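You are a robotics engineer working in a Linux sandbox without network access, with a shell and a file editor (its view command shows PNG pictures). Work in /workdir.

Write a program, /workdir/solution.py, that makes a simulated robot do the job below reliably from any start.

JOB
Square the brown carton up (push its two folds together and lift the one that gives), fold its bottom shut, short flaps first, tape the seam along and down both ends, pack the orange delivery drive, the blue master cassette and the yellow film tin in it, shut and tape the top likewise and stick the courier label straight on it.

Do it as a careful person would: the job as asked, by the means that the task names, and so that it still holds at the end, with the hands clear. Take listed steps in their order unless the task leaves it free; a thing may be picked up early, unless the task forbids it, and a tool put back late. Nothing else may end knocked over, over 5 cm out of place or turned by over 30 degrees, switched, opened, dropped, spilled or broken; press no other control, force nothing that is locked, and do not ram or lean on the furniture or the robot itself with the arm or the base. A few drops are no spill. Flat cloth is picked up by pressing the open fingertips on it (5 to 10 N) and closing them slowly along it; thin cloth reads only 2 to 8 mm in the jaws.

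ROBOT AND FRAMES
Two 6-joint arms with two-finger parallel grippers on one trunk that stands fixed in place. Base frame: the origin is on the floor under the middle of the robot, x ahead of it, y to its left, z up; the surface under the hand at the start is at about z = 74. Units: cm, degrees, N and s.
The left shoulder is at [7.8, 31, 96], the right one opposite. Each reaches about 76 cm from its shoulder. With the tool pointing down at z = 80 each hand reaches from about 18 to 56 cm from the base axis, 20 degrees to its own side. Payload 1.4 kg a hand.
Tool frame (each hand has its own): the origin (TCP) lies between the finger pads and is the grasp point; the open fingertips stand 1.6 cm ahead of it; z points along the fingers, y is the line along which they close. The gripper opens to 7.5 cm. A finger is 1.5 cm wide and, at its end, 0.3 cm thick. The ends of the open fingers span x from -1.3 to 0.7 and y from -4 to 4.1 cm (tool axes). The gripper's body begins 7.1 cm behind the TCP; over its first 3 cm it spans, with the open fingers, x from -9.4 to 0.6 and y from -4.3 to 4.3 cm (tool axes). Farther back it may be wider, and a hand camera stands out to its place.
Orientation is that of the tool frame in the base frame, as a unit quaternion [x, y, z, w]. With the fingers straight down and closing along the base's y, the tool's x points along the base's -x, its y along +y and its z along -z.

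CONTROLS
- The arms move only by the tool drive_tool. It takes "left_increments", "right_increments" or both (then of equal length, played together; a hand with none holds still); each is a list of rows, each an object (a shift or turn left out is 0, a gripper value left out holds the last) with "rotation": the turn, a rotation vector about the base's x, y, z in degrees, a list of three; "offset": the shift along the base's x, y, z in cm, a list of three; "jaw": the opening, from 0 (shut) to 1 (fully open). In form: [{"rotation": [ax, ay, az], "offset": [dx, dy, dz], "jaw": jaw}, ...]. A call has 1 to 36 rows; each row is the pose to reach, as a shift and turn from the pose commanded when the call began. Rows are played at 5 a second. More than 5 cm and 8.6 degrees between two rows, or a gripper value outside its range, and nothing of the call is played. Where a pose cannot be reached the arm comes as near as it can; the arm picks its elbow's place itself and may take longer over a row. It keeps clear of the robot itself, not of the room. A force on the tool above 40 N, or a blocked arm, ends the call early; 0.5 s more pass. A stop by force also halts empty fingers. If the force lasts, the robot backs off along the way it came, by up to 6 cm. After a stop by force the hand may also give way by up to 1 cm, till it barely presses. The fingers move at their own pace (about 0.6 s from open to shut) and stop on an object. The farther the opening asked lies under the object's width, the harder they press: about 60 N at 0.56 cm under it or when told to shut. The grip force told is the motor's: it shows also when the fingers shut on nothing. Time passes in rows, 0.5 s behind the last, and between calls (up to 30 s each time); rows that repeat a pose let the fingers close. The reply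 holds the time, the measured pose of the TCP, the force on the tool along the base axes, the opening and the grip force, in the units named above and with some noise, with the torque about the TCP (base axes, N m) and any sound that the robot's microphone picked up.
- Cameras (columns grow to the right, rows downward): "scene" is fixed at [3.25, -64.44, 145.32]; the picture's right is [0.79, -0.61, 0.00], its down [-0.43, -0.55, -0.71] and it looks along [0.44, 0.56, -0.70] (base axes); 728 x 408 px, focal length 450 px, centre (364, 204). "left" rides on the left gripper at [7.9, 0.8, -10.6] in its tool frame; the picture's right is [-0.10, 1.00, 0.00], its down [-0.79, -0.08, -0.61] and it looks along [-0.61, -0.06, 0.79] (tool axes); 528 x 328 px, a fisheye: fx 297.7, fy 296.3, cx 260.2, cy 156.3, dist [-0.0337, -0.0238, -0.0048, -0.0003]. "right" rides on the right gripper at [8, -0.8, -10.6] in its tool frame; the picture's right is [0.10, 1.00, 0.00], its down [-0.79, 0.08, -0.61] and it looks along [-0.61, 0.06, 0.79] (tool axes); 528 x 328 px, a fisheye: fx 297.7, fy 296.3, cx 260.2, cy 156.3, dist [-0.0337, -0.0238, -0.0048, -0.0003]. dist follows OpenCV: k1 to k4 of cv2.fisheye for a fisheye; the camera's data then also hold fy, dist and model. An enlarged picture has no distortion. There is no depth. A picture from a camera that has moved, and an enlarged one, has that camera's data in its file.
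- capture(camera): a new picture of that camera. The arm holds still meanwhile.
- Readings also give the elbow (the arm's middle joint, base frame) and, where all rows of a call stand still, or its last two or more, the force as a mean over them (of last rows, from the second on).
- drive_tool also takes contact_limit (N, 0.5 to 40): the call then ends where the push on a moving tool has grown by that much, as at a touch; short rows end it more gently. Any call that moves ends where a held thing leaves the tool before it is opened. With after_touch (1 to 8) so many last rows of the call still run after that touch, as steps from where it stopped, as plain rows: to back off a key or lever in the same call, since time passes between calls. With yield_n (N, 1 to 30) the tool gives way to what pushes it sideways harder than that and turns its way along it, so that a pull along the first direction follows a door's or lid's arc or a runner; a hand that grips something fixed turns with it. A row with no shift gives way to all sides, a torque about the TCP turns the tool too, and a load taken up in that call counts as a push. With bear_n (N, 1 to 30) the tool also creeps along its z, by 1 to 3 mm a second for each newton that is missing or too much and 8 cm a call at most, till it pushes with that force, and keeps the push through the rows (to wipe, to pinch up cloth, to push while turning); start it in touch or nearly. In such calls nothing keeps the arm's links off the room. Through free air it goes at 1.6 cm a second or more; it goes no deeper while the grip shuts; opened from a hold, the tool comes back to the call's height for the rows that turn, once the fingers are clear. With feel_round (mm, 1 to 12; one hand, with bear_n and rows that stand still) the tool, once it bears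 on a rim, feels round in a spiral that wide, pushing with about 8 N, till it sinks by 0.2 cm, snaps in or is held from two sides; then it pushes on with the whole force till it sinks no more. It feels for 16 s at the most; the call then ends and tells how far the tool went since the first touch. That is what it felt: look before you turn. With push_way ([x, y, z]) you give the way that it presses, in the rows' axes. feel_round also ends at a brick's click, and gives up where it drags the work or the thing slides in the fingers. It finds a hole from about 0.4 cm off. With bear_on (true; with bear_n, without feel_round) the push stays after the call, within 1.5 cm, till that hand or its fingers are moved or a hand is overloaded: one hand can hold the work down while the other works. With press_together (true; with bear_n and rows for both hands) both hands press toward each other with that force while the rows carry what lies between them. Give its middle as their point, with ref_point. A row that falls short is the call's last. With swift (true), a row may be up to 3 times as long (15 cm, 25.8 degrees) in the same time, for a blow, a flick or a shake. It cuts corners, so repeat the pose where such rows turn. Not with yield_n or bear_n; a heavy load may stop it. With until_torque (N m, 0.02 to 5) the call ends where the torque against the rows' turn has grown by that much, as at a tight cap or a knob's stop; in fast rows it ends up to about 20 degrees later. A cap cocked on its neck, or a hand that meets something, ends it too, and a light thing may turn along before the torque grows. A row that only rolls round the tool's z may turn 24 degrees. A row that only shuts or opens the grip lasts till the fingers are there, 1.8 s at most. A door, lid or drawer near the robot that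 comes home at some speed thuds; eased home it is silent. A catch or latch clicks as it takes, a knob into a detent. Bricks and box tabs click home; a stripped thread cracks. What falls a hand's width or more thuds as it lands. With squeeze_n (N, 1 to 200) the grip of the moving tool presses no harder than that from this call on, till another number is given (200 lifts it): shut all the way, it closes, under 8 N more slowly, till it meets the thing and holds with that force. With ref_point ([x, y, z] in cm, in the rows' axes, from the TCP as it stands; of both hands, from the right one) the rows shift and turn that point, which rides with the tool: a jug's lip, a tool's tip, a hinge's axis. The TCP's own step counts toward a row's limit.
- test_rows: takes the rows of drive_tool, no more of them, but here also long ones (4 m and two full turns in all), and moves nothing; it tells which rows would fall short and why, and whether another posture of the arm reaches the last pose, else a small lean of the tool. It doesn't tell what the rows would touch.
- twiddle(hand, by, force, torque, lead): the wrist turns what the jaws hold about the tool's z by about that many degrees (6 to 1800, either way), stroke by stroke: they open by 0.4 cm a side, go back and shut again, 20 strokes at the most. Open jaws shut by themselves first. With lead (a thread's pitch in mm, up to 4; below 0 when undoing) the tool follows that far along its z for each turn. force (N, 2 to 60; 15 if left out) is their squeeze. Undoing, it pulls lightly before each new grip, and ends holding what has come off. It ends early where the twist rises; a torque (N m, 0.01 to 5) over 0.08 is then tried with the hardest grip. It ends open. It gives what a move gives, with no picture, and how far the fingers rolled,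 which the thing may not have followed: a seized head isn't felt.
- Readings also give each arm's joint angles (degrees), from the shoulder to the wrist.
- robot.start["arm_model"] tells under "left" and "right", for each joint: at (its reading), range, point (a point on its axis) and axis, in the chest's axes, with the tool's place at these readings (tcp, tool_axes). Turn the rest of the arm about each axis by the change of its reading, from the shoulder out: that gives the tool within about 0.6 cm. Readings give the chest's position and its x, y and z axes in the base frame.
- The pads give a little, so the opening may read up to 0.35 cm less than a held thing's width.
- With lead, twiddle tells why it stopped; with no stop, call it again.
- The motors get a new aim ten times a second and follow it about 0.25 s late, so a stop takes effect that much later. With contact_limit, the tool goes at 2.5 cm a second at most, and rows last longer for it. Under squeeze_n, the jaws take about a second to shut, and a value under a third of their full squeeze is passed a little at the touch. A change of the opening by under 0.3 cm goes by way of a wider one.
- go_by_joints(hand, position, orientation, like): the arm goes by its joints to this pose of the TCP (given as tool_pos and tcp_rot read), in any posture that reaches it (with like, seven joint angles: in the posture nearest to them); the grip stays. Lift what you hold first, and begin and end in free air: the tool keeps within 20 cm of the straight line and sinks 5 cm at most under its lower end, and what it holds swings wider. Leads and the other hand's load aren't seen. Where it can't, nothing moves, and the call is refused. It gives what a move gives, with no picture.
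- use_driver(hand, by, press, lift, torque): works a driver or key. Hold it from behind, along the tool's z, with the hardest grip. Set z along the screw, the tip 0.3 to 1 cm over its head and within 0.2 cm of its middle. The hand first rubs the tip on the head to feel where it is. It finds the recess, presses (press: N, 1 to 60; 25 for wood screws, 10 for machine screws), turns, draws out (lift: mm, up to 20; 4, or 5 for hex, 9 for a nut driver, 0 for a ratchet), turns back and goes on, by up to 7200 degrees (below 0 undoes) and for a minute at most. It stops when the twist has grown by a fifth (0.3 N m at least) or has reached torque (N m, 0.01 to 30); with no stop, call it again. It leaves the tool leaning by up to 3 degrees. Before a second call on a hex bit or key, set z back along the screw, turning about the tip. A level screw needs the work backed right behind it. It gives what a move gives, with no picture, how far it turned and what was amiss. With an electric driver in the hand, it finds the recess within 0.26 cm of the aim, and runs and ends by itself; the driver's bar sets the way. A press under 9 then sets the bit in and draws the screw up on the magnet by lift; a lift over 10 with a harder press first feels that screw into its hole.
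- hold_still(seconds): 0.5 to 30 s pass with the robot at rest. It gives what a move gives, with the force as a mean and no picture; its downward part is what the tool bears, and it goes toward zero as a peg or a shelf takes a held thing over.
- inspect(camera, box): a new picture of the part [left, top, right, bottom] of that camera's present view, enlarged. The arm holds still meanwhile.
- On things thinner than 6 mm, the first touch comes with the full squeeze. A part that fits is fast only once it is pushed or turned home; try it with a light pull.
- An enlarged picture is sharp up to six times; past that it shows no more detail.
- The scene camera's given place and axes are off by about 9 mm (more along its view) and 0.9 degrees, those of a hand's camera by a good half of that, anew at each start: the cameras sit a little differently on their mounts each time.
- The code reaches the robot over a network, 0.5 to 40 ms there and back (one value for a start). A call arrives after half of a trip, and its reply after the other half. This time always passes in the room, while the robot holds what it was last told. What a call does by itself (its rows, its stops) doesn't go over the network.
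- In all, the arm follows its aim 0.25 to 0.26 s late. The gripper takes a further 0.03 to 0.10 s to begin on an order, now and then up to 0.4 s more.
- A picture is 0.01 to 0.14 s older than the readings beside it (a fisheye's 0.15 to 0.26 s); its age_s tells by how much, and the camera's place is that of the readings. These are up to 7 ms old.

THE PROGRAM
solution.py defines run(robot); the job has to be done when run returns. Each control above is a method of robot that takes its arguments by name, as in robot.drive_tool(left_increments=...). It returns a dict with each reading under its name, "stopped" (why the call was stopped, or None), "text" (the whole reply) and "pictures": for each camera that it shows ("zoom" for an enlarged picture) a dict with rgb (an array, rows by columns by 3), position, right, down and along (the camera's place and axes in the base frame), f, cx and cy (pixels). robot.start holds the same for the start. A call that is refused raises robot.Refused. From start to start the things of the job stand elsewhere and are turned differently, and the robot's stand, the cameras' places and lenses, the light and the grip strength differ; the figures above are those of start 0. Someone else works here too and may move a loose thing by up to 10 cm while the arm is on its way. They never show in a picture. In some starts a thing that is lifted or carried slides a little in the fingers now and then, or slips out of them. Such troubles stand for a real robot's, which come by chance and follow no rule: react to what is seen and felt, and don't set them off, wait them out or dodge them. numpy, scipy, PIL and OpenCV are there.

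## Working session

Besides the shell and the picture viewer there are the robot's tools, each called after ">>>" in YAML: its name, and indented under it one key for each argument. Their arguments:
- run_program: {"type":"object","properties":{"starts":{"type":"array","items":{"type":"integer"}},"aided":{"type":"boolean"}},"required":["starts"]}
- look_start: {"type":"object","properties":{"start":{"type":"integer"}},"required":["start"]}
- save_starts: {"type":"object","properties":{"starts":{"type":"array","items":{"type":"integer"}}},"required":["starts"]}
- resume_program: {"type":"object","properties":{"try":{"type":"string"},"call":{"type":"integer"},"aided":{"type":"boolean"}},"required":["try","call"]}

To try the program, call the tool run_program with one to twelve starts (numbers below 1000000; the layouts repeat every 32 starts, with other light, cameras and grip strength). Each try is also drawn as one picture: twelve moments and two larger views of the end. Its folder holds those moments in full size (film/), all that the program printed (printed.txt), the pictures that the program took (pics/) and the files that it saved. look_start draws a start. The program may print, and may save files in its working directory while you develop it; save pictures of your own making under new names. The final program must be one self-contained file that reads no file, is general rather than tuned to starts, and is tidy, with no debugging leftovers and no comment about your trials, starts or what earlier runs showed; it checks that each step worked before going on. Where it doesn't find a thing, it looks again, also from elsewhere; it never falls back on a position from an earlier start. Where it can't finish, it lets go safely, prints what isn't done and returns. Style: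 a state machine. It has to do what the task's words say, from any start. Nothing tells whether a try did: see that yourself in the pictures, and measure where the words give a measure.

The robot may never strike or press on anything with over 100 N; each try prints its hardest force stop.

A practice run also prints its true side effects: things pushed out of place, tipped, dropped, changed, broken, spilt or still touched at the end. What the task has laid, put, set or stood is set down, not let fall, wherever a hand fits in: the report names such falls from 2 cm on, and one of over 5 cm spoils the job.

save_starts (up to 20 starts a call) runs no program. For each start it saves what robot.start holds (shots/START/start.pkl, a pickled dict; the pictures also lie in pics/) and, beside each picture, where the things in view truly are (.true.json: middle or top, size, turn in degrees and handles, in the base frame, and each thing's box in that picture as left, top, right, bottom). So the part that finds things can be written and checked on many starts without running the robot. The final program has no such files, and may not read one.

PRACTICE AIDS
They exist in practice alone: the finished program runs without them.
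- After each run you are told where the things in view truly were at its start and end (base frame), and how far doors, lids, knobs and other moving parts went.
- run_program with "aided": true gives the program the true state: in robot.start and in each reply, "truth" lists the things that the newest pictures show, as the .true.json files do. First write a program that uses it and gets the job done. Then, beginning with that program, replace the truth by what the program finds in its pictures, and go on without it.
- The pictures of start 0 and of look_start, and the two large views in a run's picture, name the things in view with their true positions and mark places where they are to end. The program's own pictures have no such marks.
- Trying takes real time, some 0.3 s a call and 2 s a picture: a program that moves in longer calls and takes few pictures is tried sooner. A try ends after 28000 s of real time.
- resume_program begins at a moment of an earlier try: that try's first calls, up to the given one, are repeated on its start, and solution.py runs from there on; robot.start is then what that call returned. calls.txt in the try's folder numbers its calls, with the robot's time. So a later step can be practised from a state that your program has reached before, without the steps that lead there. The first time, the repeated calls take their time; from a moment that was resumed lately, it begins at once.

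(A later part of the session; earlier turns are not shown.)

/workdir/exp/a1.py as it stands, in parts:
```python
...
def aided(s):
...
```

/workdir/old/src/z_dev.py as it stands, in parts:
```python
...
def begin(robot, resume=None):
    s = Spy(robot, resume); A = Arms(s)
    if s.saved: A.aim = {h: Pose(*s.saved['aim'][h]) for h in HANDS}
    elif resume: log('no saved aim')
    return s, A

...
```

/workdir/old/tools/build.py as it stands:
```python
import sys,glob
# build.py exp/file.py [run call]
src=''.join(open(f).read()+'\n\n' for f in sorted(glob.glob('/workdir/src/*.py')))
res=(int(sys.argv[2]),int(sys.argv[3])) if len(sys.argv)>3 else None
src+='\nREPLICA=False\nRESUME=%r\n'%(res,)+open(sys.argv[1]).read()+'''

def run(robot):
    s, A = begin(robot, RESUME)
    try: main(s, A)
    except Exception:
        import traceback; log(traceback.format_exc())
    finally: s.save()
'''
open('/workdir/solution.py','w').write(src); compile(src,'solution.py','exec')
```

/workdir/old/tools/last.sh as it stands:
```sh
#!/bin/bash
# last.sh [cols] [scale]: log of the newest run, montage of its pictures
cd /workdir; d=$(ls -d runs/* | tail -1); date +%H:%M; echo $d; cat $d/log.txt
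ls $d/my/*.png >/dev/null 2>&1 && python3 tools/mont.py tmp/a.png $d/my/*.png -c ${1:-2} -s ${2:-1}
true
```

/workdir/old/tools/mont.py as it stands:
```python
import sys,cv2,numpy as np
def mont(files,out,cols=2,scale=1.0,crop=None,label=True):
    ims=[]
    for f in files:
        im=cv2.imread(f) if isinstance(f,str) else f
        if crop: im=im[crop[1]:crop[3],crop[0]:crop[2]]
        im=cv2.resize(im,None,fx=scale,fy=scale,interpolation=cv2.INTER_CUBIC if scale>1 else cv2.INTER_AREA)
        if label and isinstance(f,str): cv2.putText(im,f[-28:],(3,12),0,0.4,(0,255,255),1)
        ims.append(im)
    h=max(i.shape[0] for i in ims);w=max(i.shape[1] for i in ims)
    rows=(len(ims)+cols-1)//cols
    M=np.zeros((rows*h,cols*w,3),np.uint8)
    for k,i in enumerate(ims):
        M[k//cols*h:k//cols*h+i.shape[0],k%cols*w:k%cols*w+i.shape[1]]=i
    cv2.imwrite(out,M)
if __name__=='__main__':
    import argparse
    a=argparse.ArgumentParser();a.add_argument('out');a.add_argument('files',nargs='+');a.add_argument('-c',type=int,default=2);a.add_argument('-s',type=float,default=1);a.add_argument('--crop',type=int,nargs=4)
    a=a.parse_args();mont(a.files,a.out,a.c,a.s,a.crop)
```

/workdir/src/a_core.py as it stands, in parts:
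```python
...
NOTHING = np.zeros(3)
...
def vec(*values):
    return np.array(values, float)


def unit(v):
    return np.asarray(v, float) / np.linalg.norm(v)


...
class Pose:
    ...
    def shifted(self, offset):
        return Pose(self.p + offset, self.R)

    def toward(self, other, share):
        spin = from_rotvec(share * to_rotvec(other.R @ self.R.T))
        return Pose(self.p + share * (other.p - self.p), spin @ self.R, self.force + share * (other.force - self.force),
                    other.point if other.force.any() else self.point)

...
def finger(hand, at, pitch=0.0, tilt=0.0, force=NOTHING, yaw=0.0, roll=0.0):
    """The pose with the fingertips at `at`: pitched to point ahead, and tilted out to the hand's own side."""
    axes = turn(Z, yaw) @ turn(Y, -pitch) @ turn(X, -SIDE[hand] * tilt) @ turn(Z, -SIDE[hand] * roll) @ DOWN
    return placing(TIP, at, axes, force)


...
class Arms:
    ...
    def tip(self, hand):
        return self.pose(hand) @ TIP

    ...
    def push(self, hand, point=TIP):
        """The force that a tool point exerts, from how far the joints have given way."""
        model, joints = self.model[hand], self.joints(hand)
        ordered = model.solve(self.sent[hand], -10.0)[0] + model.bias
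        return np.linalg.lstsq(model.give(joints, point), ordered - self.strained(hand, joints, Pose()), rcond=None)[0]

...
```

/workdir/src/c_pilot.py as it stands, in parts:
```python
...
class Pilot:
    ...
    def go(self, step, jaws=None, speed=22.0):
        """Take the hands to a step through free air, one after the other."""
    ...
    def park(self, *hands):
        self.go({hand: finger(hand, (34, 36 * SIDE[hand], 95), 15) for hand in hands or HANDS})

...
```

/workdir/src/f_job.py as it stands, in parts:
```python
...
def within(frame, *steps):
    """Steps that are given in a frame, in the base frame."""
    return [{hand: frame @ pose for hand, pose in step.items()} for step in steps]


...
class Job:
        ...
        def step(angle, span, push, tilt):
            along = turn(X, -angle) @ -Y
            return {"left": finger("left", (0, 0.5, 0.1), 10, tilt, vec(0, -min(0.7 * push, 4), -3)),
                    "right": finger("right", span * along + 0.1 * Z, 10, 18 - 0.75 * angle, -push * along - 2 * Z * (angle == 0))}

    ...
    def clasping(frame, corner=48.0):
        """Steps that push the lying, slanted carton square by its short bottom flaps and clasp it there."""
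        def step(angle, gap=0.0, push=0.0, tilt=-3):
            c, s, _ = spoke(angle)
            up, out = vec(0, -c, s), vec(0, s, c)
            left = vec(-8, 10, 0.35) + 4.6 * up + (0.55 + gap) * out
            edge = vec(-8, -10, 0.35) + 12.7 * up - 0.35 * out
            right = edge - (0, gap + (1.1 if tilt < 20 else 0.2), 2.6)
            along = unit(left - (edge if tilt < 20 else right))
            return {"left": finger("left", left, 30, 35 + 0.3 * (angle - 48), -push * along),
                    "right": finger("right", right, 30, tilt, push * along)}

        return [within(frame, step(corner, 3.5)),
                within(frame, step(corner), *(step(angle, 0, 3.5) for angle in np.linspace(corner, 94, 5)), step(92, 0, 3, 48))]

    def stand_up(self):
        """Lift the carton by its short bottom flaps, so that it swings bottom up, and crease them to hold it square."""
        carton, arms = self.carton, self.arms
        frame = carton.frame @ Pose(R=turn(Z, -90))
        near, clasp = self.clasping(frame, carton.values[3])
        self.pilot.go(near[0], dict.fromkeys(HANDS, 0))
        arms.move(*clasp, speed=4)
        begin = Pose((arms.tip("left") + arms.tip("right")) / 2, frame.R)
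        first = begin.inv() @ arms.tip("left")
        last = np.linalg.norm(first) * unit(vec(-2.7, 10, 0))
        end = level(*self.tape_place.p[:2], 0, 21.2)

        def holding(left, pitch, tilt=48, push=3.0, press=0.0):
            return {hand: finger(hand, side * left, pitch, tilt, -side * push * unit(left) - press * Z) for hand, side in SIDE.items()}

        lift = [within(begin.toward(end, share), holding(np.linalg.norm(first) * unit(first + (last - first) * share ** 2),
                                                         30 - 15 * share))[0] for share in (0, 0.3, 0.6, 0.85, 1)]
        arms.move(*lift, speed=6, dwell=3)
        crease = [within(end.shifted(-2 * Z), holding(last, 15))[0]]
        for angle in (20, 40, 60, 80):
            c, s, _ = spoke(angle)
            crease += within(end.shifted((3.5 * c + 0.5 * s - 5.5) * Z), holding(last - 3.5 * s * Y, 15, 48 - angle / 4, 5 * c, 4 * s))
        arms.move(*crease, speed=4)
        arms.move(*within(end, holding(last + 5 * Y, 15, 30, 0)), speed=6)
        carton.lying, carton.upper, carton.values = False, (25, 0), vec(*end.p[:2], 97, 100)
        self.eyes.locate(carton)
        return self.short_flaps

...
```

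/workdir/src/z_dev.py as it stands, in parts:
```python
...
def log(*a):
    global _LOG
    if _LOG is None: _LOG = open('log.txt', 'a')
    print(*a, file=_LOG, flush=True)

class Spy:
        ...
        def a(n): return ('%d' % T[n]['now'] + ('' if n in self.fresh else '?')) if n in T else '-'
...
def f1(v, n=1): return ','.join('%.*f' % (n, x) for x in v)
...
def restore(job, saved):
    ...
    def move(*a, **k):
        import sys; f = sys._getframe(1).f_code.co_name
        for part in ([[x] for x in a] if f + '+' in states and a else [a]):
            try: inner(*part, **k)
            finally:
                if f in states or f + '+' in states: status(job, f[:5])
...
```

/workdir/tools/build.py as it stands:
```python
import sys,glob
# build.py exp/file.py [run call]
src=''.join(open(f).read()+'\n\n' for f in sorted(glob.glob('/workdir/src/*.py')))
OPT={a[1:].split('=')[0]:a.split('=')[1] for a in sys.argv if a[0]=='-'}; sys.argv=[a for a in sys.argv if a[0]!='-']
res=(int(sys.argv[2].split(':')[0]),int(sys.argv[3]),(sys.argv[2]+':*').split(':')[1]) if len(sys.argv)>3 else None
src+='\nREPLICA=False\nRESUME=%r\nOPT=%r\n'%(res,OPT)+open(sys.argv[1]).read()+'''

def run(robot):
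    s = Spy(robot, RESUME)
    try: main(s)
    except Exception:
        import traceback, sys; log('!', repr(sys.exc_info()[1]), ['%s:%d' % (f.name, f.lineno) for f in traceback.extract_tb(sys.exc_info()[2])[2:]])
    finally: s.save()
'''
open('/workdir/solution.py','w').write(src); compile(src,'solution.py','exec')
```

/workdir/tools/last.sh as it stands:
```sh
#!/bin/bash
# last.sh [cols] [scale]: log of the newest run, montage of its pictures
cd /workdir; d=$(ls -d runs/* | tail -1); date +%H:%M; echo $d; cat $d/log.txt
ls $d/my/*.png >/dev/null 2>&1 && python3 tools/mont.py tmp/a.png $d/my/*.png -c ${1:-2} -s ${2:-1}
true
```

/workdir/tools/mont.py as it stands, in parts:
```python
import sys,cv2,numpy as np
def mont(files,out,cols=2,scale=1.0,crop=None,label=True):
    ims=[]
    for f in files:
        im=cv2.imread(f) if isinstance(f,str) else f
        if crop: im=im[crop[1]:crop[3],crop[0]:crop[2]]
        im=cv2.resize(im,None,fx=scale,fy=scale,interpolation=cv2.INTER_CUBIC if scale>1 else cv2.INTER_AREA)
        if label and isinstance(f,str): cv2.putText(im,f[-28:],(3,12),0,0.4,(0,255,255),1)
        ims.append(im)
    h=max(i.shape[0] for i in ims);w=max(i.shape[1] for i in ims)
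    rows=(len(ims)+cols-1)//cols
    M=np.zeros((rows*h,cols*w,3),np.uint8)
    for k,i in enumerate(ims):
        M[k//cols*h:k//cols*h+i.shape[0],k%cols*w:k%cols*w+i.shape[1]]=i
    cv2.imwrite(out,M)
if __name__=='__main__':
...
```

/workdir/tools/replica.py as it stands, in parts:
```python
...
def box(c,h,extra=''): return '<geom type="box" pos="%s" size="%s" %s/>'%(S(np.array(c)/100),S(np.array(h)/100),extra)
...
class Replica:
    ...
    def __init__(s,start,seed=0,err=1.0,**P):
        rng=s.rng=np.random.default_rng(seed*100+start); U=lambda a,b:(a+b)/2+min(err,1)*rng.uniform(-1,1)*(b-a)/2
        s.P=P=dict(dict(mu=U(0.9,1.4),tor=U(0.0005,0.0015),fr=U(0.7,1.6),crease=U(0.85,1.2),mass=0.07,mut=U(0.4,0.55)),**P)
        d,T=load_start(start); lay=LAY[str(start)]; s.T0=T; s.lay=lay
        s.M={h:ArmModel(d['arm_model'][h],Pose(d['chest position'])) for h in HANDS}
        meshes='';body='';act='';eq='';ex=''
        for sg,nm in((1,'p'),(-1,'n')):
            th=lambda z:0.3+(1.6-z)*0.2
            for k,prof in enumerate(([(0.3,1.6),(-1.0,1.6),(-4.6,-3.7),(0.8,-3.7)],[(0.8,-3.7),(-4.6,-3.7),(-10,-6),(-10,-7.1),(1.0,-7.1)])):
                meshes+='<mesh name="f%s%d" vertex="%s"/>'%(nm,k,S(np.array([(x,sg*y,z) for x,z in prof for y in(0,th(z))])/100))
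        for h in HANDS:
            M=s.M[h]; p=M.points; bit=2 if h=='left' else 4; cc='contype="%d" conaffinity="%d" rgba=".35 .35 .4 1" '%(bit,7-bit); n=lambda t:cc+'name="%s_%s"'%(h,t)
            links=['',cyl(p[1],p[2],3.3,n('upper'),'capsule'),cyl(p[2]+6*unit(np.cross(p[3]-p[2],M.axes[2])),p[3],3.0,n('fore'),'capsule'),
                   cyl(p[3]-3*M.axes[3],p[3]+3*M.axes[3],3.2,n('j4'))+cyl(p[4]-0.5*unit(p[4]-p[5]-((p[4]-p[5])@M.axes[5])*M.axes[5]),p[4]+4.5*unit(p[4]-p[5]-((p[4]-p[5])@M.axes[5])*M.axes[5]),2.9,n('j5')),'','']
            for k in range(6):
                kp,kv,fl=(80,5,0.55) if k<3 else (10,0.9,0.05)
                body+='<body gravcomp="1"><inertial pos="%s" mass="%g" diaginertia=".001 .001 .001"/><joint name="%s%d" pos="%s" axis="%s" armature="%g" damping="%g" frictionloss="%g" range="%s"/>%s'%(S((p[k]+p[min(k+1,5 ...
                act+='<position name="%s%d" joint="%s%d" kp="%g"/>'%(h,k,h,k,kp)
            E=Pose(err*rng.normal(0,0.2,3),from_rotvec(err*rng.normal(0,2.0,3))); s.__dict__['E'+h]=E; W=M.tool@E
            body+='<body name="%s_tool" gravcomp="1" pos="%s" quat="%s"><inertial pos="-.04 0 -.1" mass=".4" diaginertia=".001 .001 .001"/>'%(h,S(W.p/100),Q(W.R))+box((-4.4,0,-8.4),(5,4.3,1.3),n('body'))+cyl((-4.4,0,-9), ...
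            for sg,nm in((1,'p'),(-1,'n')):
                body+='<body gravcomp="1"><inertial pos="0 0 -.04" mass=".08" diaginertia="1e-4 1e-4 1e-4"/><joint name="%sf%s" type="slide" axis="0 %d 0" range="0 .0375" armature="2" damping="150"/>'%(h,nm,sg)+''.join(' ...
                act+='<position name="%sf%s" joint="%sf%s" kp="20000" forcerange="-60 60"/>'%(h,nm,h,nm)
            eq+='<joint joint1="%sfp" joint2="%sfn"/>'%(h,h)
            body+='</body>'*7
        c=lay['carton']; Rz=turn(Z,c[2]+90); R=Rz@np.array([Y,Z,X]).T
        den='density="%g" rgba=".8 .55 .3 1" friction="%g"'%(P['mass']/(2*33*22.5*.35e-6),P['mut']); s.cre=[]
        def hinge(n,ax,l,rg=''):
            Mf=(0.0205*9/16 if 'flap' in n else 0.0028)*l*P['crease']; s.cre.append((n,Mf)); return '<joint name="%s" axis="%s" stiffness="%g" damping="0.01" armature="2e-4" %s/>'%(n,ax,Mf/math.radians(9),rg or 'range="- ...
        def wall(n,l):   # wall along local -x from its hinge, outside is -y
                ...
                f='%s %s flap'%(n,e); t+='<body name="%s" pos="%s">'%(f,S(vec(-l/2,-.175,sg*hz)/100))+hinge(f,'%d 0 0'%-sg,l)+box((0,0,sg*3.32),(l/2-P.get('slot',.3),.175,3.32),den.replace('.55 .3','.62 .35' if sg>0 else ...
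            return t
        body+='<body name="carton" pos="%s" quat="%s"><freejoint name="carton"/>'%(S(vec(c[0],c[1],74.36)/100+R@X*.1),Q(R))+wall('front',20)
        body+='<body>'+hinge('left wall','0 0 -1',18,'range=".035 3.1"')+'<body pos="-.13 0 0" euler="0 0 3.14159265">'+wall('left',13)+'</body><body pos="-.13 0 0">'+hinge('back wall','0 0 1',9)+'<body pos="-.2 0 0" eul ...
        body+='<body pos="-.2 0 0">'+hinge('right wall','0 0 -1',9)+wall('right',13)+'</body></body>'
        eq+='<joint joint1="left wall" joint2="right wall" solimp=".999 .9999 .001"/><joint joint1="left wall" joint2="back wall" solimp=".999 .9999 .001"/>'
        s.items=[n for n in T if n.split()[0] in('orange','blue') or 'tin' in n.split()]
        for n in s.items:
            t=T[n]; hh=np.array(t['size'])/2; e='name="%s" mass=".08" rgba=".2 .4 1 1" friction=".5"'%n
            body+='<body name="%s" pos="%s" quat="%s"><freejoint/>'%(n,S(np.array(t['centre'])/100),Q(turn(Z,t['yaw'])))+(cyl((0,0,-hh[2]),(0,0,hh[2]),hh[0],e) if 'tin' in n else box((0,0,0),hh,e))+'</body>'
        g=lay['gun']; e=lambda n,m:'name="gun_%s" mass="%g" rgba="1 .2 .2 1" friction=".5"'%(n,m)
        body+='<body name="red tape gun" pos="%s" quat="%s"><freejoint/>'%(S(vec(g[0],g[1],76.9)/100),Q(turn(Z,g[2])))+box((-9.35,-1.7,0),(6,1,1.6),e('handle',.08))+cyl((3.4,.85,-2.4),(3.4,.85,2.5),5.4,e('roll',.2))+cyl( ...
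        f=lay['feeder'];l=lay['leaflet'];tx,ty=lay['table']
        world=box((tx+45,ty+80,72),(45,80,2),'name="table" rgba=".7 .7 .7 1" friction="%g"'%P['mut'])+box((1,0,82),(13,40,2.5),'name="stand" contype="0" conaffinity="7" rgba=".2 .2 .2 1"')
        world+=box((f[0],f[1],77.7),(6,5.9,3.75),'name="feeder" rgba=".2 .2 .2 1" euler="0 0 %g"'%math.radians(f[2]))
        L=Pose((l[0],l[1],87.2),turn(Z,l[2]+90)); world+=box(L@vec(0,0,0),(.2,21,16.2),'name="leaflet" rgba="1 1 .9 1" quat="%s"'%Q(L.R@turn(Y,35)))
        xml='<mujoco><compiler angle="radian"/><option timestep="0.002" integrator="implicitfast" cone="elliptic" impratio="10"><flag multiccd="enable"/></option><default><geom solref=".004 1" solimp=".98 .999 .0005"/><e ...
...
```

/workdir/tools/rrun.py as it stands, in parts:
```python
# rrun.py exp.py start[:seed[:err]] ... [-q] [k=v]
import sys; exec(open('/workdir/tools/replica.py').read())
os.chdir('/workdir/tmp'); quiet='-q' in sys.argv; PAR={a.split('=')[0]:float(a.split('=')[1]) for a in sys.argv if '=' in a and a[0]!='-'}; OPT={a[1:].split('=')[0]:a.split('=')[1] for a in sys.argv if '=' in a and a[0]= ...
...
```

>>> resume_program:
  try: "046_start2"
  call: 49
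  aided: true

```text
start 2: the program ran to its end; ended at 111 s after 24 calls; force stops 0; side effects: none; picture: runs/047_start2/film.png
truly, at the start (base frame, cm): brown carton middle [39.4, -21.0, 74.2], turned -83.0 degrees; orange delivery drive middle [31.7, -2.7, 75.0], turned -84.0 degrees; brown carton inside top [35.2, -21.5, 80.8], turned -83.0 degrees; blue master cassette middle [40.3, -2.5, 74.8], turned -101.0 degrees; yellow film tin middle [49.2, -4.3, 75.0], turned 149.0 degrees; courier label middle [57.5, 8.2, 81.5], turned -79.0 degrees; brown carton left bottom flap middle [31.3, -18.4, 74.8], turned to 0.0 degrees (shut 90.0, open 0.0); brown carton front bottom flap middle [31.3, -22.0, 74.2], turned to 0.0 degrees (shut 90.0, open 0.0); brown carton left wall middle [39.0, -17.5, 74.8], turned to 2.0 degrees (shut 90.0, open 0.0); brown carton back bottom flap middle [32.8, -34.9, 75.0], turned to 0.0 degrees (shut 90.0, open 0.0); brown carton left top flap middle [46.7, -16.6, 74.8], turned to 0.0 degrees (shut 90.0, open 0.0); brown carton back wall middle [40.9, -33.9, 75.0], turned to 178.0 degrees (shut 90.0, open 0.0); brown carton front top flap middle [47.5, -20.1, 74.2], turned to 0.0 degrees (shut 90.0, open 0.0); yellow t-shirt middle [47.8, 46.3, 77.2], its own corners (two of the hem, then the upper outer ends) [[45.4, 43.6, 74.1], [46.4, 49.4, 74.1], [44.9, 55.4, 74.1], [52.4, 41.6, 74.1]], the middle of its top edge [49.0, 48.0, 79.8], 20% lying open; brown carton back top flap middle [49.0, -33.0, 75.0], turned to 0.0 degrees (shut 90.0, open 0.0); carton leaflet middle [71.7, -25.0, 87.3], turned -88.0 degrees
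truly, at the end (base frame, cm): brown carton middle [44.7, -12.6, 74.2], turned -70.0 degrees; orange delivery drive middle [31.4, 28.3, 75.0], turned -61.0 degrees; brown carton inside top [40.7, -14.0, 80.8], turned -70.0 degrees; blue master cassette middle [41.5, 30.1, 74.8], turned -55.0 degrees; yellow film tin middle [49.7, 32.4, 75.0], turned -170.0 degrees; courier label middle [57.5, 8.2, 81.5], turned -79.0 degrees; brown carton back bottom flap middle [40.4, -24.6, 83.0], turned to 0.6 degrees (shut 90.0, open 0.0); brown carton back wall middle [48.0, -21.8, 83.0], turned to 139.5 degrees (shut 90.0, open 0.0); brown carton left bottom flap middle [35.6, -10.4, 78.7], turned to 1.4 degrees (shut 90.0, open 0.0); brown carton left wall middle [42.9, -7.7, 78.7], turned to 40.5 degrees (shut 90.0, open 0.0); brown carton right bottom flap middle [42.5, -29.3, 78.5], turned to 1.0 degrees (shut 90.0, open 0.0); brown carton back top flap middle [55.7, -19.1, 83.0], turned to -0.0 degrees (shut 90.0, open 0.0); brown carton left top flap middle [50.2, -5.0, 78.8], turned to -1.2 degrees (shut 90.0, open 0.0); brown carton front bottom flap middle [37.0, -15.3, 74.2], turned to 0.7 degrees (shut 90.0, open 0.0); brown carton front top flap middle [52.3, -9.8, 74.2], turned to 0.7 degrees (shut 90.0, open 0.0); label feeder middle [60.8, 8.8, 77.7], turned -79.0 degrees
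truly, parts that move: brown carton left bottom flap turns from 90 (shut) to 0 (open) degrees: 0 at the start, 0 to 5.6 on the way, 1.4 at the end; brown carton front bottom flap turns from 90 (shut) to 0 (open) degrees: 0 at the start, 0 to 1.2 on the way, 0.7 at the end; brown carton left wall turns from 90 (shut) to 0 (open) degrees: 2 at the start, 2 to 104.9 on the way, 40.5 at the end; brown carton back bottom flap turns from 90 (shut) to 0 (open) degrees: 0 at the start, 0 to 1.1 on the way, 0.6 at the end; brown carton left top flap turns from 90 (shut) to 0 (open) degrees: 0 at the start, -1.7 to 7.8 on the way, -1.2 at the end; brown carton back wall turns from 90 (shut) to 0 (open) degrees: 178 at the start, 75.1 to 178 on the way, 139.5 at the end; brown carton front top flap turns from 90 (shut) to 0 (open) degrees: 0 at the start, 0 to 0.7 on the way, 0.7 at the end; brown carton back top flap turns from 90 (shut) to 0 (open) degrees: 0 at the start, 0 to 0 on the way, -0 at the end
```

```bash
cd /workdir && tools/last.sh 2 1
```

```text
06:13
runs/047_start2
#52 t82 stand L[11.8,-1.0,-8.1] F-1,-1,1 w0.0| R[-15.6,1.8,-8.1] F0,-1,0 w0.0|  box 41.8,-8.2,79.1 y1 r0 p90 th47 bot 1/0/0/0 top 1/0/0/0
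#53 t83 stand L[11.3,-0.7,-8.1] F-3,-0,0 w0.0| R[-15.3,1.7,-8.2] F3,-2,1 w0.0|  box 41.9,-8.1,79.2 y1 r-0 p90 th48 bot 3/0/0/1 top 1/0/0/0
#54 t84 stand L[10.9,-0.7,-8.1] F-1,2,-1 w0.0| R[-14.3,2.5,-8.1] F3,-0,-0 w0.0|  box 41.9,-7.2,79.9 y0 r0 p90 th58 bot 4/1/0/1 top 1/0/0/0
#55 t86 stand L[10.2,-0.9,-8.1] F-2,1,-0 w0.0| R[-12.8,3.2,-8.0] F2,-2,1 w0.0|  box 41.9,-5.8,80.6 y-0 r-0 p89 th72 bot 5/2/0/1 top 1/0/0/0
#56 t87 stand L[9.9,-0.9,-8.1] F-2,1,-0 w0.0| R[-11.6,3.5,-8.1] F1,-1,0 w0.0|  box 41.9,-4.6,80.8 y-0 r0 p90 th83 bot 5/3/0/1 top 1/0/0/0
#57 t89 stand L[9.7,-1.1,-8.1] F-1,1,-0 w0.0| R[-10.4,3.4,-8.1] F2,-1,1 w0.0|  box 41.7,-3.6,80.9 y-1 r0 p89 th93 bot 4/4/1/1 top 5/0/0/0
#58 t91 stand L[9.9,-1.1,-8.1] F-1,-0,-0 w0.0| R[-10.2,2.4,-7.9] F3,-0,1 w0.0|  box 41.4,-4.0,81.4 y-3 r-3 p90 th87 bot 3/4/1/1 top 1/0/0/0
#59 t92 stand L[9.7,-1.1,-8.2] F-2,0,-0 w0.0| R[-10.1,2.5,-8.0] F2,0,1 w0.0|  box 41.3,-4.0,81.3 y-3 r-3 p90 th87 bot 4/5/1/1 top 1/0/0/0
#60 t94 stand L[9.7,0.9,-6.9] F-2,1,1 w0.0| R[-10.5,2.4,-7.9] F2,0,-0 w0.0|  box 43.2,-6.7,83.4 y6 r-10 p95 th78 bot 2/4/1/1 top -1/0/0/0
#61 t97 stand L[9.0,2.0,-7.7] F-1,-1,-0 w0.0| R[-9.4,-1.2,-9.8] F0,1,-1 w0.0|  box 47.9,-10.1,86.4 y12 r-12 p115 th51 bot 1/2/1/0 top -1/0/0/0
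#62 t99 stand L[8.5,2.5,-8.9] F-1,-1,-0 w0.0| R[-9.5,-0.9,-10.7] F-0,0,-1 w0.0|  box 49.4,-11.9,86.7 y20 r-5 p132 th49 bot 1/2/1/0 top -1/0/0/0
#63 t101 stand L[10.9,17.7,-0.1] F0,-1,-0 w0.0| R[-7.2,17.0,-2.0] F0,0,-0 w0.0|  box 46.3,-17.2,78.6 y20 r-0 p90 th40 bot 1/1/1?/0 top -1/0/0/0
#64 t102 stand L[10.9,15.8,-0.0] F-1,-1,-0 w0.0| R[-7.3,15.4,-1.9] F1,-0,1 w0.0|  box 46.3,-17.2,78.6 y20 r-0 p90 th40 bot 1/1/1?/0 top -1/0/0/0
#65 t103 stand L[9.3,15.5,-0.6] F0,-0,-0 w0.0| R[-5.3,14.5,-1.9] F-1,1,-1 w0.0|  box 46.3,-17.2,78.6 y20 r-0 p90 th40 bot 1/1/0/0 top -1/0/0/0
#66 t104 stand L[9.0,13.9,-0.8] F0,-1,-0 w0.0| R[-4.8,13.4,-1.7] F-1,1,-0 w0.0|  box 46.3,-17.2,78.6 y20 r-0 p90 th40 bot 1/1/0/0 top -1/0/0/0
#67 t105 stand L[8.9,12.1,-1.2] F1,-0,-0 w0.0| R[-4.8,12.1,-1.6] F-1,1,-0 w0.0|  box 46.3,-17.2,78.6 y20 r-0 p90 th40 bot 1/1/0/0 top -1/0/0/0
#68 t106 stand L[9.4,10.4,-1.4] F0,-0,0 w0.0| R[-5.4,10.7,-1.5] F-0,-0,0 w0.0|  box 46.3,-17.2,78.6 y20 r-0 p90 th40 bot 1/1/0/0 top -1/0/0/0
#69 t108 stand L[16.3,16.4,1.8] F1,1,-0 w0.0| R[-13.3,16.6,-3.5] F0,0,0 w0.0|  box 46.3,-17.2,78.6 y20 r-0 p90 th40 bot 1/1/0/0 top -1/0/0/0
#73 t111 == stand_up cpu1 R[1.6,21.9,-9.8] F-0,-1,0 w0.0|  box 46.3,-17.2,78.6 y20 r-0 p90 th40 bot 1/1/0/0 top -1/0/0/0
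```

```bash
cd /workdir && cat > exp/x.py <<'E'
exec(open('/workdir/exp/a1.py').read())
def main(s):
    job=aided(s); restore(job,s.saved); A=job.arms; P=job.pilot; h='left'; N='blue master cassette'
    P.park('right')
    for pitch,tilt,sg in ((0,20,-1),(0,30,1),(0,42,-1),(0,55,1),(-20,20,-1),(45,0,1),(30,30,-1)):
        c=np.array(s.T[N]['centre'])+1.2*Z-0.5*sg*Y; e=sg*Y
        at=lambda d,z=0,F=NOTHING:{h:finger(h,c+d*e+z*Z,pitch,tilt,F)}
        P.go(at(0,3),{h:0}); A.move(at(0),at(0,0,-3*Z),speed=4); a=A.tip(h); b=np.array(s.T[N]['centre'])
        A.move(at(2.2,0,-3*Z+1.0*e),speed=3); log(pitch,tilt,'tip',f1(A.tip(h)-a),'item',f1(s.T[N]['centre']-b),N in s.fresh,'F',f1(A.push(h)),'z',f1(a[2:]))
        A.move(at(2.2),at(2.2,3),speed=5)
E
python3 tools/build.py exp/x.py 46:2 49
```

```text
(no output)
```

>>> resume_program:
  try: "046_start2"
  call: 49
  aided: true

```text
start 2: the program ran to its end; ended at 120 s after 29 calls; force stops 0; side effects: none; picture: runs/048_start2/film.png
truly, at the start (base frame, cm): brown carton middle [39.4, -21.0, 74.2], turned -83.0 degrees; orange delivery drive middle [31.7, -2.7, 75.0], turned -84.0 degrees; brown carton inside top [35.2, -21.5, 80.8], turned -83.0 degrees; blue master cassette middle [40.3, -2.5, 74.8], turned -101.0 degrees; yellow film tin middle [49.2, -4.3, 75.0], turned 149.0 degrees; courier label middle [57.5, 8.2, 81.5], turned -79.0 degrees; brown carton left bottom flap middle [31.3, -18.4, 74.8], turned to 0.0 degrees (shut 90.0, open 0.0); brown carton front bottom flap middle [31.3, -22.0, 74.2], turned to 0.0 degrees (shut 90.0, open 0.0); brown carton left wall middle [39.0, -17.5, 74.8], turned to 2.0 degrees (shut 90.0, open 0.0); brown carton back bottom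 flap middle [32.8, -34.9, 75.0], turned to 0.0 degrees (shut 90.0, open 0.0); brown carton left top flap middle [46.7, -16.6, 74.8], turned to 0.0 degrees (shut 90.0, open 0.0); brown carton back wall middle [40.9, -33.9, 75.0], turned to 178.0 degrees (shut 90.0, open 0.0); brown carton front top flap middle [47.5, -20.1, 74.2], turned to 0.0 degrees (shut 90.0, open 0.0); yellow t-shirt middle [47.8, 46.3, 77.2], its own corners (two of the hem, then the upper outer ends) [[45.4, 43.6, 74.1], [46.4, 49.4, 74.1], [44.9, 55.4, 74.1], [52.4, 41.6, 74.1]], the middle of its top edge [49.0, 48.0, 79.8], 20% lying open; brown carton back top flap middle [49.0, -33.0, 75.0], turned to 0.0 degrees (shut 90.0, open 0.0); carton leaflet middle [71.7, -25.0, 87.3], turned -88.0 degrees
truly, at the end (base frame, cm): brown carton middle [41.7, -3.8, 74.2], turned -89.0 degrees; orange delivery drive middle [31.4, 28.3, 75.0], turned -61.0 degrees; brown carton inside top [37.5, -3.8, 80.8], turned -89.0 degrees; blue master cassette middle [41.8, 24.9, 74.8], turned -54.0 degrees; yellow film tin middle [49.7, 32.4, 75.0], turned -170.0 degrees; courier label middle [57.5, 8.2, 81.5], turned -79.0 degrees; yellow t-shirt middle [47.8, 46.3, 77.1], its own corners (two of the hem, then the upper outer ends) [[45.4, 43.6, 74.1], [46.4, 49.4, 74.1], [44.9, 55.4, 74.1], [52.4, 41.6, 74.1]], the middle of its top edge [48.9, 48.1, 79.6], 20% lying open; brown carton left wall middle [41.6, 2.0, 79.3], turned to 47.8 degrees (shut 90.0, open 0.0); brown carton left bottom flap middle [33.9, 1.9, 79.3], turned to 0.0 degrees (shut 90.0, open 0.0); brown carton right bottom flap middle [34.2, -18.4, 79.0], turned to -0.0 degrees (shut 90.0, open 0.0); brown carton left top flap middle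 [49.4, 2.1, 79.3], turned to 1.3 degrees (shut 90.0, open 0.0); brown carton right wall middle [41.9, -18.3, 79.1], turned to 47.8 degrees (shut 90.0, open 0.0); brown carton back bottom flap middle [33.7, -12.6, 84.2], turned to 0.0 degrees (shut 90.0, open 0.0); label feeder middle [60.8, 8.8, 77.7], turned -79.0 degrees; brown carton back wall middle [41.8, -12.5, 84.2], turned to 132.2 degrees (shut 90.0, open 0.0); brown carton right top flap middle [49.6, -18.1, 79.0], turned to -0.0 degrees (shut 90.0, open 0.0)
truly, parts that move: brown carton left bottom flap turns from 90 (shut) to 0 (open) degrees: 0 at the start, 0 to 0 on the way, 0 at the end; brown carton front bottom flap turns from 90 (shut) to 0 (open) degrees: 0 at the start, 0 to 0.8 on the way, 0.8 at the end; brown carton left wall turns from 90 (shut) to 0 (open) degrees: 2 at the start, 2 to 47.8 on the way, 47.8 at the end; brown carton back bottom flap turns from 90 (shut) to 0 (open) degrees: 0 at the start, 0 to 0 on the way, 0 at the end; brown carton left top flap turns from 90 (shut) to 0 (open) degrees: 0 at the start, 0 to 1.3 on the way, 1.3 at the end; brown carton back wall turns from 90 (shut) to 0 (open) degrees: 178 at the start, 132.2 to 178 on the way, 132.2 at the end; brown carton front top flap turns from 90 (shut) to 0 (open) degrees: 0 at the start, 0 to 0 on the way, 0 at the end; brown carton back top flap turns from 90 (shut) to 0 (open) degrees: 0 at the start, 0 to 0 on the way, 0 at the end
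```

```bash
cd /workdir && tools/last.sh 2 1
```

```text
06:15
runs/048_start2
0 20 tip -0.3,-2.1,0.0 item -0.2,-1.9,0.0 True F 0.2,-0.9,-2.2 z 75.8
0 30 tip 0.1,2.3,-0.0 item 0.2,2.2,0.0 True F -0.1,0.7,-2.1 z 75.8
0 42 tip -0.1,-2.3,0.1 item -0.2,-2.0,0.0 True F 0.3,-0.7,-2.5 z 75.8
0 55 tip 0.1,2.4,-0.0 item 0.0,0.1,0.0 True F -0.2,0.5,-2.5 z 75.8
-20 20 tip -0.4,-2.3,0.0 item -0.4,-2.2,0.0 True F 0.4,-0.6,-1.7 z 75.7
45 0 tip 0.4,2.6,0.0 item 0.3,0.7,0.0 True F 0.0,-0.0,-5.1 z 77.0
30 30 tip 0.4,-2.1,0.1 item 0.6,-1.9,0.0 True F 0.9,-1.9,-6.5 z 76.6
```

```bash
cd /workdir
grep -n -A12 "def fingers" tmp/cal2.py; python3 - <<'E'
f='tools/replica.py'; s=open(f).read()
s=s.replace("th=lambda z:0.3+(1.6-z)*0.2","th=lambda z:min(0.5+(1.38-z)*0.3,2.0)").replace("[(0.3,1.6),(-1.0,1.6),","[(0.65,1.38),(-1.3,1.38),")
s=s.replace("""%(nm,k,n('finger'+nm+str(k)),P['mu'],P['tor']) for k in(0,1))+'</body>'""","""%(nm,k,n('finger'+nm+str(k)),0.28,0.0002) for k in(0,1))+box((-.3,sg*.135,0.1),(.75,.165,1.5),n('finger'+nm+'pad')+' priority="1" condim="4" friction="%g %g 0.0001"'%(P['mu'],P['tor']))+'</body>'""")
s=s.replace('damping="0.01" armature','damping="0.04" armature').replace("mut=U(0.4,0.55)","mut=U(0.35,0.5)").replace('mass=".08" rgba=".2 .4 1 1" friction=".5"','mass=".08" rgba=".2 .4 1 1" friction=".3"')
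open(f,'w').write(s)
f='src/f_job.py'; s=open(f).read()
s=s.replace('30, 35 + 0.3 * (angle - 48), -push * along)','30, 35 + 0.62 * (angle - 48), -push * along)')
s=s.replace('np.linspace(corner, 94, 5)), step(92, 0, 3, 48))','np.linspace(corner, 98, 5)), step(96, 0, 3.5, 65))')
s=s.replace('def holding(left, pitch, tilt=48, push=3.0','def holding(left, pitch, tilt=65, push=3.5').replace("15, 48 - angle / 4, 5 * c","15, 65 - 0.4 * angle, 5 * c")
open(f,'w').write(s)
E
python3 tools/build.py exp/a1.py 46:2 49 -u=short_flaps -t=stand_up+,short_flaps; python3 tools/rrun.py exp/r1.py 2 -u=stand_up -t=stand_up
```

```text
2:def fingers(w):
3-    secs=[(1.6,0.3,.17,-0.7),(0.9,0.5,.28,-1.4),(-2,0.6,.8,-3.2),(-5,0.65,2.05,-5.1),(-6.3,0.65,2.25,-6.1)]; out=[]
4-    for sg in(1,-1):
5-        pts=[np.array([(x1,sg*(w/2+y),z),(x0,sg*w/2,z),(x1,sg*(w/2+0.4*y),z)]) for z,x1,y,x0 in secs]
6-        out+=[np.vstack(pts[:3]),np.vstack(pts[2:])]
7-    return out
8-D={}; ims=[]
9-for st in (1,3,4):
10-    d,T=load_start(st); rec=load_rec((38,st)); mount={}
11-    for h in HANDS:
12-        V=View.of(d['pictures'][h],(.35,.2)); V.pose=tool_of(d,h).inv()@V.pose; V.seen[int(V.project(vec(.6,0,-5.8))[1]):]=0
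13-        s=Sighting(V,2*ramp(V.smooth.max(-1),120,60)-1); refine([s],lambda v:fingers(7.5),[0],vec(0),vec(1),(25,18,14,10,7,5,4,3)); mount[h]=s.camera(s.shift)
14-    B,th=true_box(T); S=[]; last=None
== 2 mu 1.15 tor 0.001 fr 1.15 crease 1.02 mass 0.07 mut 0.425
#0 t0 == survey cpu0 R[6.8,19.4,-5.9] F-0,0,0 w7.5|  box 40.2,-27.4,74.6 y7 r0 p90 th2
#0 t0 == plan cpu1 R[6.8,19.4,-5.9] F-0,0,0 w7.5|  box 40.2,-27.4,74.6 y7 r0 p90 th2
  flat 41.0,-4.0 tape 45.0,-16.0 -33 pack 38.0,7.0 55
#9 t13 == clear cpu2 R[6.8,19.4,-5.9] F-0,0,0 w7.5|  box 40.2,-27.4,74.6 y7 r0 p90 th2
   ['32,31', '50,31', '42,32']
#16 t28 == lay_out cpu1  box 41.2,-11.9,74.6 y-0 r0 p90 th2
#25 t48 == square_up cpu2  box 41.6,-10.9,77.7 y-1 r-0 p90 th31
  #28 HIT feeder|front top flap 0.2
#28 t59 stand L[12.1,2.2,-10.0] F-1,-1,0 w-0.1| R[-6.9,7.0,-7.5] F-1,1,0 w-0.1|  box 41.4,-8.4,77.4 y-11 r0 p90 th28
#29 t64 stand L[1.7,18.7,1.0] F-1,-1,0 w-0.1| R[-14.5,18.5,8.6] F-1,0,-0 w-0.1|  box 41.4,-8.4,77.4 y-11 r0 p90 th28
#30 t66 stand L[-0.4,11.4,0.5] F0,-0,0 w-0.1| R[-12.7,12.0,7.9] F-0,-0,0 w-0.1|  box 41.4,-8.4,77.4 y-11 r0 p90 th28
#31 t68 stand L[6.8,17.9,-0.1] F0,0,-0 w-0.1|  box 41.4,-8.4,77.4 y-11 r0 p90 th28
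#33 t71 == stand_up cpu2  box 41.4,-8.4,77.4 y-11 r0 p90 th28
! done t71 n33
```

>>> resume_program:
  try: "046_start2"
  call: 49
  aided: true

```text
start 2: the program ran to its end; ended at 129 s after 36 calls; force stops 0; side effects: none; picture: runs/049_start2/film.png
truly, at the start (base frame, cm): brown carton middle [39.4, -21.0, 74.2], turned -83.0 degrees; orange delivery drive middle [31.7, -2.7, 75.0], turned -84.0 degrees; brown carton inside top [35.2, -21.5, 80.8], turned -83.0 degrees; blue master cassette middle [40.3, -2.5, 74.8], turned -101.0 degrees; yellow film tin middle [49.2, -4.3, 75.0], turned 149.0 degrees; courier label middle [57.5, 8.2, 81.5], turned -79.0 degrees; brown carton left bottom flap middle [31.3, -18.4, 74.8], turned to 0.0 degrees (shut 90.0, open 0.0); brown carton front bottom flap middle [31.3, -22.0, 74.2], turned to 0.0 degrees (shut 90.0, open 0.0); brown carton left wall middle [39.0, -17.5, 74.8], turned to 2.0 degrees (shut 90.0, open 0.0); brown carton back bottom flap middle [32.8, -34.9, 75.0], turned to 0.0 degrees (shut 90.0, open 0.0); brown carton left top flap middle [46.7, -16.6, 74.8], turned to 0.0 degrees (shut 90.0, open 0.0); brown carton back wall middle [40.9, -33.9, 75.0], turned to 178.0 degrees (shut 90.0, open 0.0); brown carton front top flap middle [47.5, -20.1, 74.2], turned to 0.0 degrees (shut 90.0, open 0.0); yellow t-shirt middle [47.8, 46.3, 77.2], its own corners (two of the hem, then the upper outer ends) [[45.4, 43.6, 74.1], [46.4, 49.4, 74.1], [44.9, 55.4, 74.1], [52.4, 41.6, 74.1]], the middle of its top edge [49.0, 48.0, 79.8], 20% lying open; brown carton back top flap middle [49.0, -33.0, 75.0], turned to 0.0 degrees (shut 90.0, open 0.0); carton leaflet middle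 [71.7, -25.0, 87.3], turned -88.0 degrees
truly, at the end (base frame, cm): brown carton middle [51.3, -8.8, 74.2], turned -93.0 degrees; orange delivery drive middle [31.4, 28.3, 75.0], turned -61.0 degrees; brown carton inside top [47.1, -8.6, 80.9], turned -93.0 degrees; blue master cassette middle [41.5, 30.1, 74.8], turned -55.0 degrees; yellow film tin middle [49.7, 32.4, 75.0], turned -170.0 degrees; courier label middle [57.5, 8.2, 81.5], turned -79.0 degrees; brown carton back bottom flap middle [42.7, -17.8, 83.5], turned to -0.3 degrees (shut 90.0, open 0.0); brown carton back wall middle [50.9, -18.2, 83.5], turned to 136.6 degrees (shut 90.0, open 0.0); brown carton right bottom flap middle [42.9, -23.2, 78.7], turned to 1.2 degrees (shut 90.0, open 0.0); brown carton left bottom flap middle [43.8, -3.1, 78.9], turned to 1.4 degrees (shut 90.0, open 0.0); brown carton back top flap middle [59.0, -18.5, 83.6], turned to 0.0 degrees (shut 90.0, open 0.0); brown carton left wall middle [51.5, -3.4, 79.0], turned to 43.4 degrees (shut 90.0, open 0.0); brown carton front bottom flap middle [43.2, -8.4, 74.2], turned to 0.4 degrees (shut 90.0, open 0.0); brown carton left top flap middle [59.3, -3.7, 79.0], turned to 0.7 degrees (shut 90.0, open 0.0); label feeder middle [60.8, 8.8, 77.7], turned -79.0 degrees; carton leaflet middle [72.7, -25.1, 87.3], turned -91.0 degrees
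truly, parts that move: brown carton left bottom flap turns from 90 (shut) to 0 (open) degrees: 0 at the start, 0 to 11.2 on the way, 1.4 at the end; brown carton front bottom flap turns from 90 (shut) to 0 (open) degrees: 0 at the start, 0 to 1.1 on the way, 0.4 at the end; brown carton left wall turns from 90 (shut) to 0 (open) degrees: 2 at the start, 2 to 98.5 on the way, 43.4 at the end; brown carton back bottom flap turns from 90 (shut) to 0 (open) degrees: 0 at the start, -0.4 to 1.3 on the way, -0.3 at the end; brown carton left top flap turns from 90 (shut) to 0 (open) degrees: 0 at the start, 0 to 1.3 on the way, 0.7 at the end; brown carton back wall turns from 90 (shut) to 0 (open) degrees: 178 at the start, 81.5 to 178 on the way, 136.6 at the end; brown carton front top flap turns from 90 (shut) to 0 (open) degrees: 0 at the start, 0 to 0 on the way, 0 at the end; brown carton back top flap turns from 90 (shut) to 0 (open) degrees: 0 at the start, 0 to 0 on the way, 0 at the end
```

```bash
cd /workdir && tools/last.sh 2 1
```

```text
06:18
runs/049_start2
#52 t82 stand L[11.9,-1.0,-8.1] F-1,-1,1 w0.0| R[-15.6,1.9,-8.1] F0,-0,0 w0.0|  box 41.8,-8.2,79.1 y1 r0 p90 th46 bot 1/0/0/0 top 1/0/0/0
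#53 t83 stand L[11.3,-0.6,-8.1] F-3,0,0 w0.0| R[-15.3,1.9,-8.1] F3,-2,1 w0.0|  box 41.9,-8.2,79.2 y0 r0 p90 th47 bot 3/0/0/1 top 1/0/0/0
#54 t84 stand L[10.5,-0.3,-8.3] F-3,0,-0 w0.0| R[-14.3,2.7,-8.1] F2,-0,-0 w0.0|  box 42.1,-7.1,79.9 y-1 r0 p89 th58 bot 4/1/0/1 top 1/0/0/0
#55 t86 stand L[10.1,-0.6,-8.3] F-2,1,-0 w0.0| R[-12.7,3.4,-8.1] F2,-2,1 w0.0|  box 42.1,-5.7,80.6 y-1 r0 p90 th72 bot 6/3/0/1 top 1/0/0/0
#56 t87 stand L[10.0,-0.8,-8.5] F-3,-0,0 w0.0| R[-11.3,3.6,-8.1] F2,-2,1 w0.0|  box 42.0,-4.5,80.9 y-2 r0 p89 th84 bot 4/3/1/1
#57 t88 stand L[9.8,-1.1,-8.6] F-2,0,-0 w0.0| R[-9.9,3.6,-8.1] F1,-1,0 w0.0|  box 42.0,-3.1,80.9 y-2 r0 p89 th97 bot 6/4/1/1
#58 t91 stand L[9.9,-1.2,-8.7] F-1,-0,-1 w0.0| R[-9.8,3.1,-8.2] F1,1,-0 w0.0|  box 42.0,-3.4,81.0 y-2 r-1 p90 th93 bot 4/4/1/1
#59 t92 stand L[9.8,-1.2,-8.6] F-2,0,-1 w0.0| R[-9.6,3.2,-8.2] F3,-0,-0 w0.0|  box 41.9,-3.5,81.0 y-2 r-1 p90 th93 bot 6/6/1/1
#60 t95 stand L[9.6,-1.3,-8.8] F-2,1,-0 w0.0| R[-9.7,3.2,-8.1] F2,-0,-1 w0.0|  box 44.7,-7.6,83.2 y-5 r-1 p102 th93 bot 6/6/1/1
#61 t97 stand L[9.6,-1.4,-9.0] F-2,1,-0 w0.0| R[-9.6,3.2,-8.2] F2,-0,-0 w0.0|  box 47.5,-11.2,85.2 y-4 r0 p116 th93 bot 6/6/1/1
#62 t99 stand L[9.7,-1.6,-9.2] F-2,1,-1 w0.0| R[-9.6,3.2,-8.1] F2,-1,-0 w0.0|  box 49.4,-13.6,87.1 y-1 r4 p129 th93 bot 6/6/1/1
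#63 t101 stand L[9.8,-1.9,-9.3] F-4,1,-0 w0.0| R[-9.4,3.2,-8.2] F2,-0,0 w0.0|  box 50.1,-15.0,88.2 y1 r7 p140 th93 bot 6/7/1/1
#64 t102 stand L[9.7,-1.7,-9.3] F-4,1,-0 w0.0| R[-9.6,2.6,-7.8] F4,-1,1 w0.0|  box 50.6,-15.3,87.2 y2 r3 p136 th90 bot 7/8/1/1
#65 t103 stand L[9.0,-1.4,-9.2] F-5,1,-0 w0.0| R[-8.9,2.5,-7.7] F4,-1,1 w0.0|  box 51.2,-15.0,86.6 y3 r3 p128 th98 bot 11/13/0/1
#66 t104 stand L[2.2,-0.7,-13.3] F-3,1,1 w0.0| R[-11.8,3.2,-7.7] F1,1,-1 w0.0|  box 53.6,-12.1,85.0 y-9 r0 p120 th66 bot 1/1/0/0
#67 t105 stand L[0.8,-0.8,-13.3] F-1,-1,0 w0.0| R[-12.6,2.6,-7.6] F2,-1,0 w0.0|  box 54.0,-11.4,84.5 y-9 r0 p120 th58 bot 1/2/0/0
#68 t106 stand L[1.4,-0.9,-13.8] F-1,-1,1 w0.0| R[-12.9,2.5,-7.6] F2,-1,1 w0.0|  box 54.3,-11.5,83.8 y-7 r0 p115 th58 bot 1/2/0/0
#69 t108 stand L[11.3,15.7,-9.1] F1,1,-0 w0.0| R[-17.6,16.1,-2.7] F0,-0,0 w0.0|  box 51.1,-13.1,79.3 y-2 r0 p90 th48 bot 1/1/0/0
#73 t112 == stand_up cpu1  box 51.1,-13.1,79.3 y-2 r0 p90 th48 bot 1/1/0/0
#76 t118 short L[8.1,5.1,-2.6] F1,0,-0 w0.0| R[-7.3,6.4,-2.9] F-0,-1,0 w0.0|  box 51.1,-13.1,79.3 y-2 r0 p90 th48 bot 1/1/0/0
#77 t120 short L[12.2,3.4,-2.7] F0,1,-0 w0.0| R[-7.2,6.4,-3.0] F-0,-1,0 w0.0|  box 51.1,-13.1,79.3 y-2 r0 p90 th48 bot 1/1/0/0
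#78 t121 short L[7.0,6.2,-2.1] F1,1,-1 w0.0| R[-7.2,6.4,-3.0] F-0,-1,0 w0.0|  box 51.1,-13.1,79.3 y-2 r0 p90 th48 bot 1/1/0/0
#79 t122 short L[7.3,6.9,-2.0] F1,1,-1 w0.0| R[-10.4,5.0,-2.5] F-0,-1,0 w0.0|  box 51.1,-13.5,78.9 y-3 r0 p90 th43 bot 1/1/0/0
#80 t124 short L[7.3,6.9,-2.0] F1,1,-1 w0.0| R[-6.0,7.1,-2.2] F-0,2,-1 w0.0|  box 51.1,-13.5,78.9 y-3 r0 p90 th43 bot 1/1/0/0
#81 t126 short L[7.4,21.6,-1.7] F0,0,-1 w0.0| R[-6.7,21.3,-1.8] F-0,1,-1 w0.0|  box 51.1,-13.5,78.9 y-3 r0 p90 th43 bot 1/1/0/0
#85 t129 == short_flaps cpu0 R[-2.9,20.8,-7.9] F-0,1,0 w0.0|  box 51.1,-13.5,78.9 y-3 r0 p90 th43 bot 1/1/0/0
```

```bash
cd /workdir && python3 - <<'E'
f='tools/replica.py'; s=open(f).read()
s=s.replace("k=9/50","k=9/70")
open(f,'w').write(s)
f='src/f_job.py'; s=open(f).read()
s=s.replace("vec(-8, 10, 0.35) + 4.6 * up","vec(-7.4, 10, 0.35) + 5.0 * up").replace("vec(-8, -10, 0.35)","vec(-7.8, -10, 0.35)")
s=s.replace("unit(vec(-2.7, 10, 0))","unit(vec(-2.2, 10, 0))")
a=s.index("        lift = [within(begin.toward(end, share)"); b=s.index("        for angle in (20, 40, 60, 80):")
s=s[:a]+'''        high = end.shifted(vec(-3.5, 0, 1.8))
        lift = [within(begin.toward(high, share), holding(np.linalg.norm(first) * unit(first + (last - first) * share ** 2),
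                                                          30 - 15 * share))[0] for share in (0, 0.3, 0.6, 0.85, 1)]
        arms.move(*lift, speed=6, dwell=3)
        crease = [within(end.shifted(offset), holding(last, 15))[0] for offset in (-1.5 * X, -2 * Z)]
'''+s[b:]
open(f,'w').write(s)
E
python3 tools/build.py exp/a1.py 46:2 49 -u=short_flaps -t=stand_up+,short_flaps; python3 tools/rrun.py exp/r1.py 2 -u=stand_up -t=stand_up | tail -8
```

```text
#16 t28 == lay_out cpu1  box 41.2,-11.9,74.6 y-0 r0 p90 th2
#25 t48 == square_up cpu2 L[9.1,19.8,-9.9] F0,-1,0 w-0.1| R[-8.1,19.7,-12.1] F0,-0,-0 w-0.1|  box 41.6,-8.9,79.9 y-1 r-0 p90 th58
#28 t57 stand L[9.9,-0.5,-8.4] F-5,-3,0 w-0.1| R[-10.3,2.9,-7.4] F3,0,-0 w-0.1|  box 42.1,-5.2,81.2 y-7 r-1 p89 th88 bot 8/6/1/0
#29 t62 stand L[10.7,0.7,3.0] F-4,-0,0 w-0.1| R[-9.8,-2.1,3.4] F3,1,0 w-0.1|  box 40.9,-16.3,88.6 y5 r-6 p175 th81 bot 9/5/0/0
#30 t65 stand L[6.7,0.2,2.5] F-4,-1,-9 w-0.1| R[-9.3,-2.8,1.8] F7,-2,-11 w-0.1|  box 44.3,-15.8,85.4 y6 r-0 p-180 th83 bot 53/36/-5/-1 top 0/0/-4/5
#31 t67 stand L[14.6,-1.0,4.8] F0,0,0 w-0.1| R[-15.4,-1.4,4.9] F0,0,-0 w-0.1|  box 43.9,-15.8,85.4 y8 r0 p-180 th78 bot 23/11/-2/0
#33 t70 == stand_up cpu3 L[12.9,7.4,11.4] F0,0,0 w-0.1| R[-2.1,7.7,10.0] F-0,-0,-1 w-0.1|  box 43.9,-15.8,85.4 y8 r0 p-180 th77 bot 23/11/-2/0
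! done t70 n33
```

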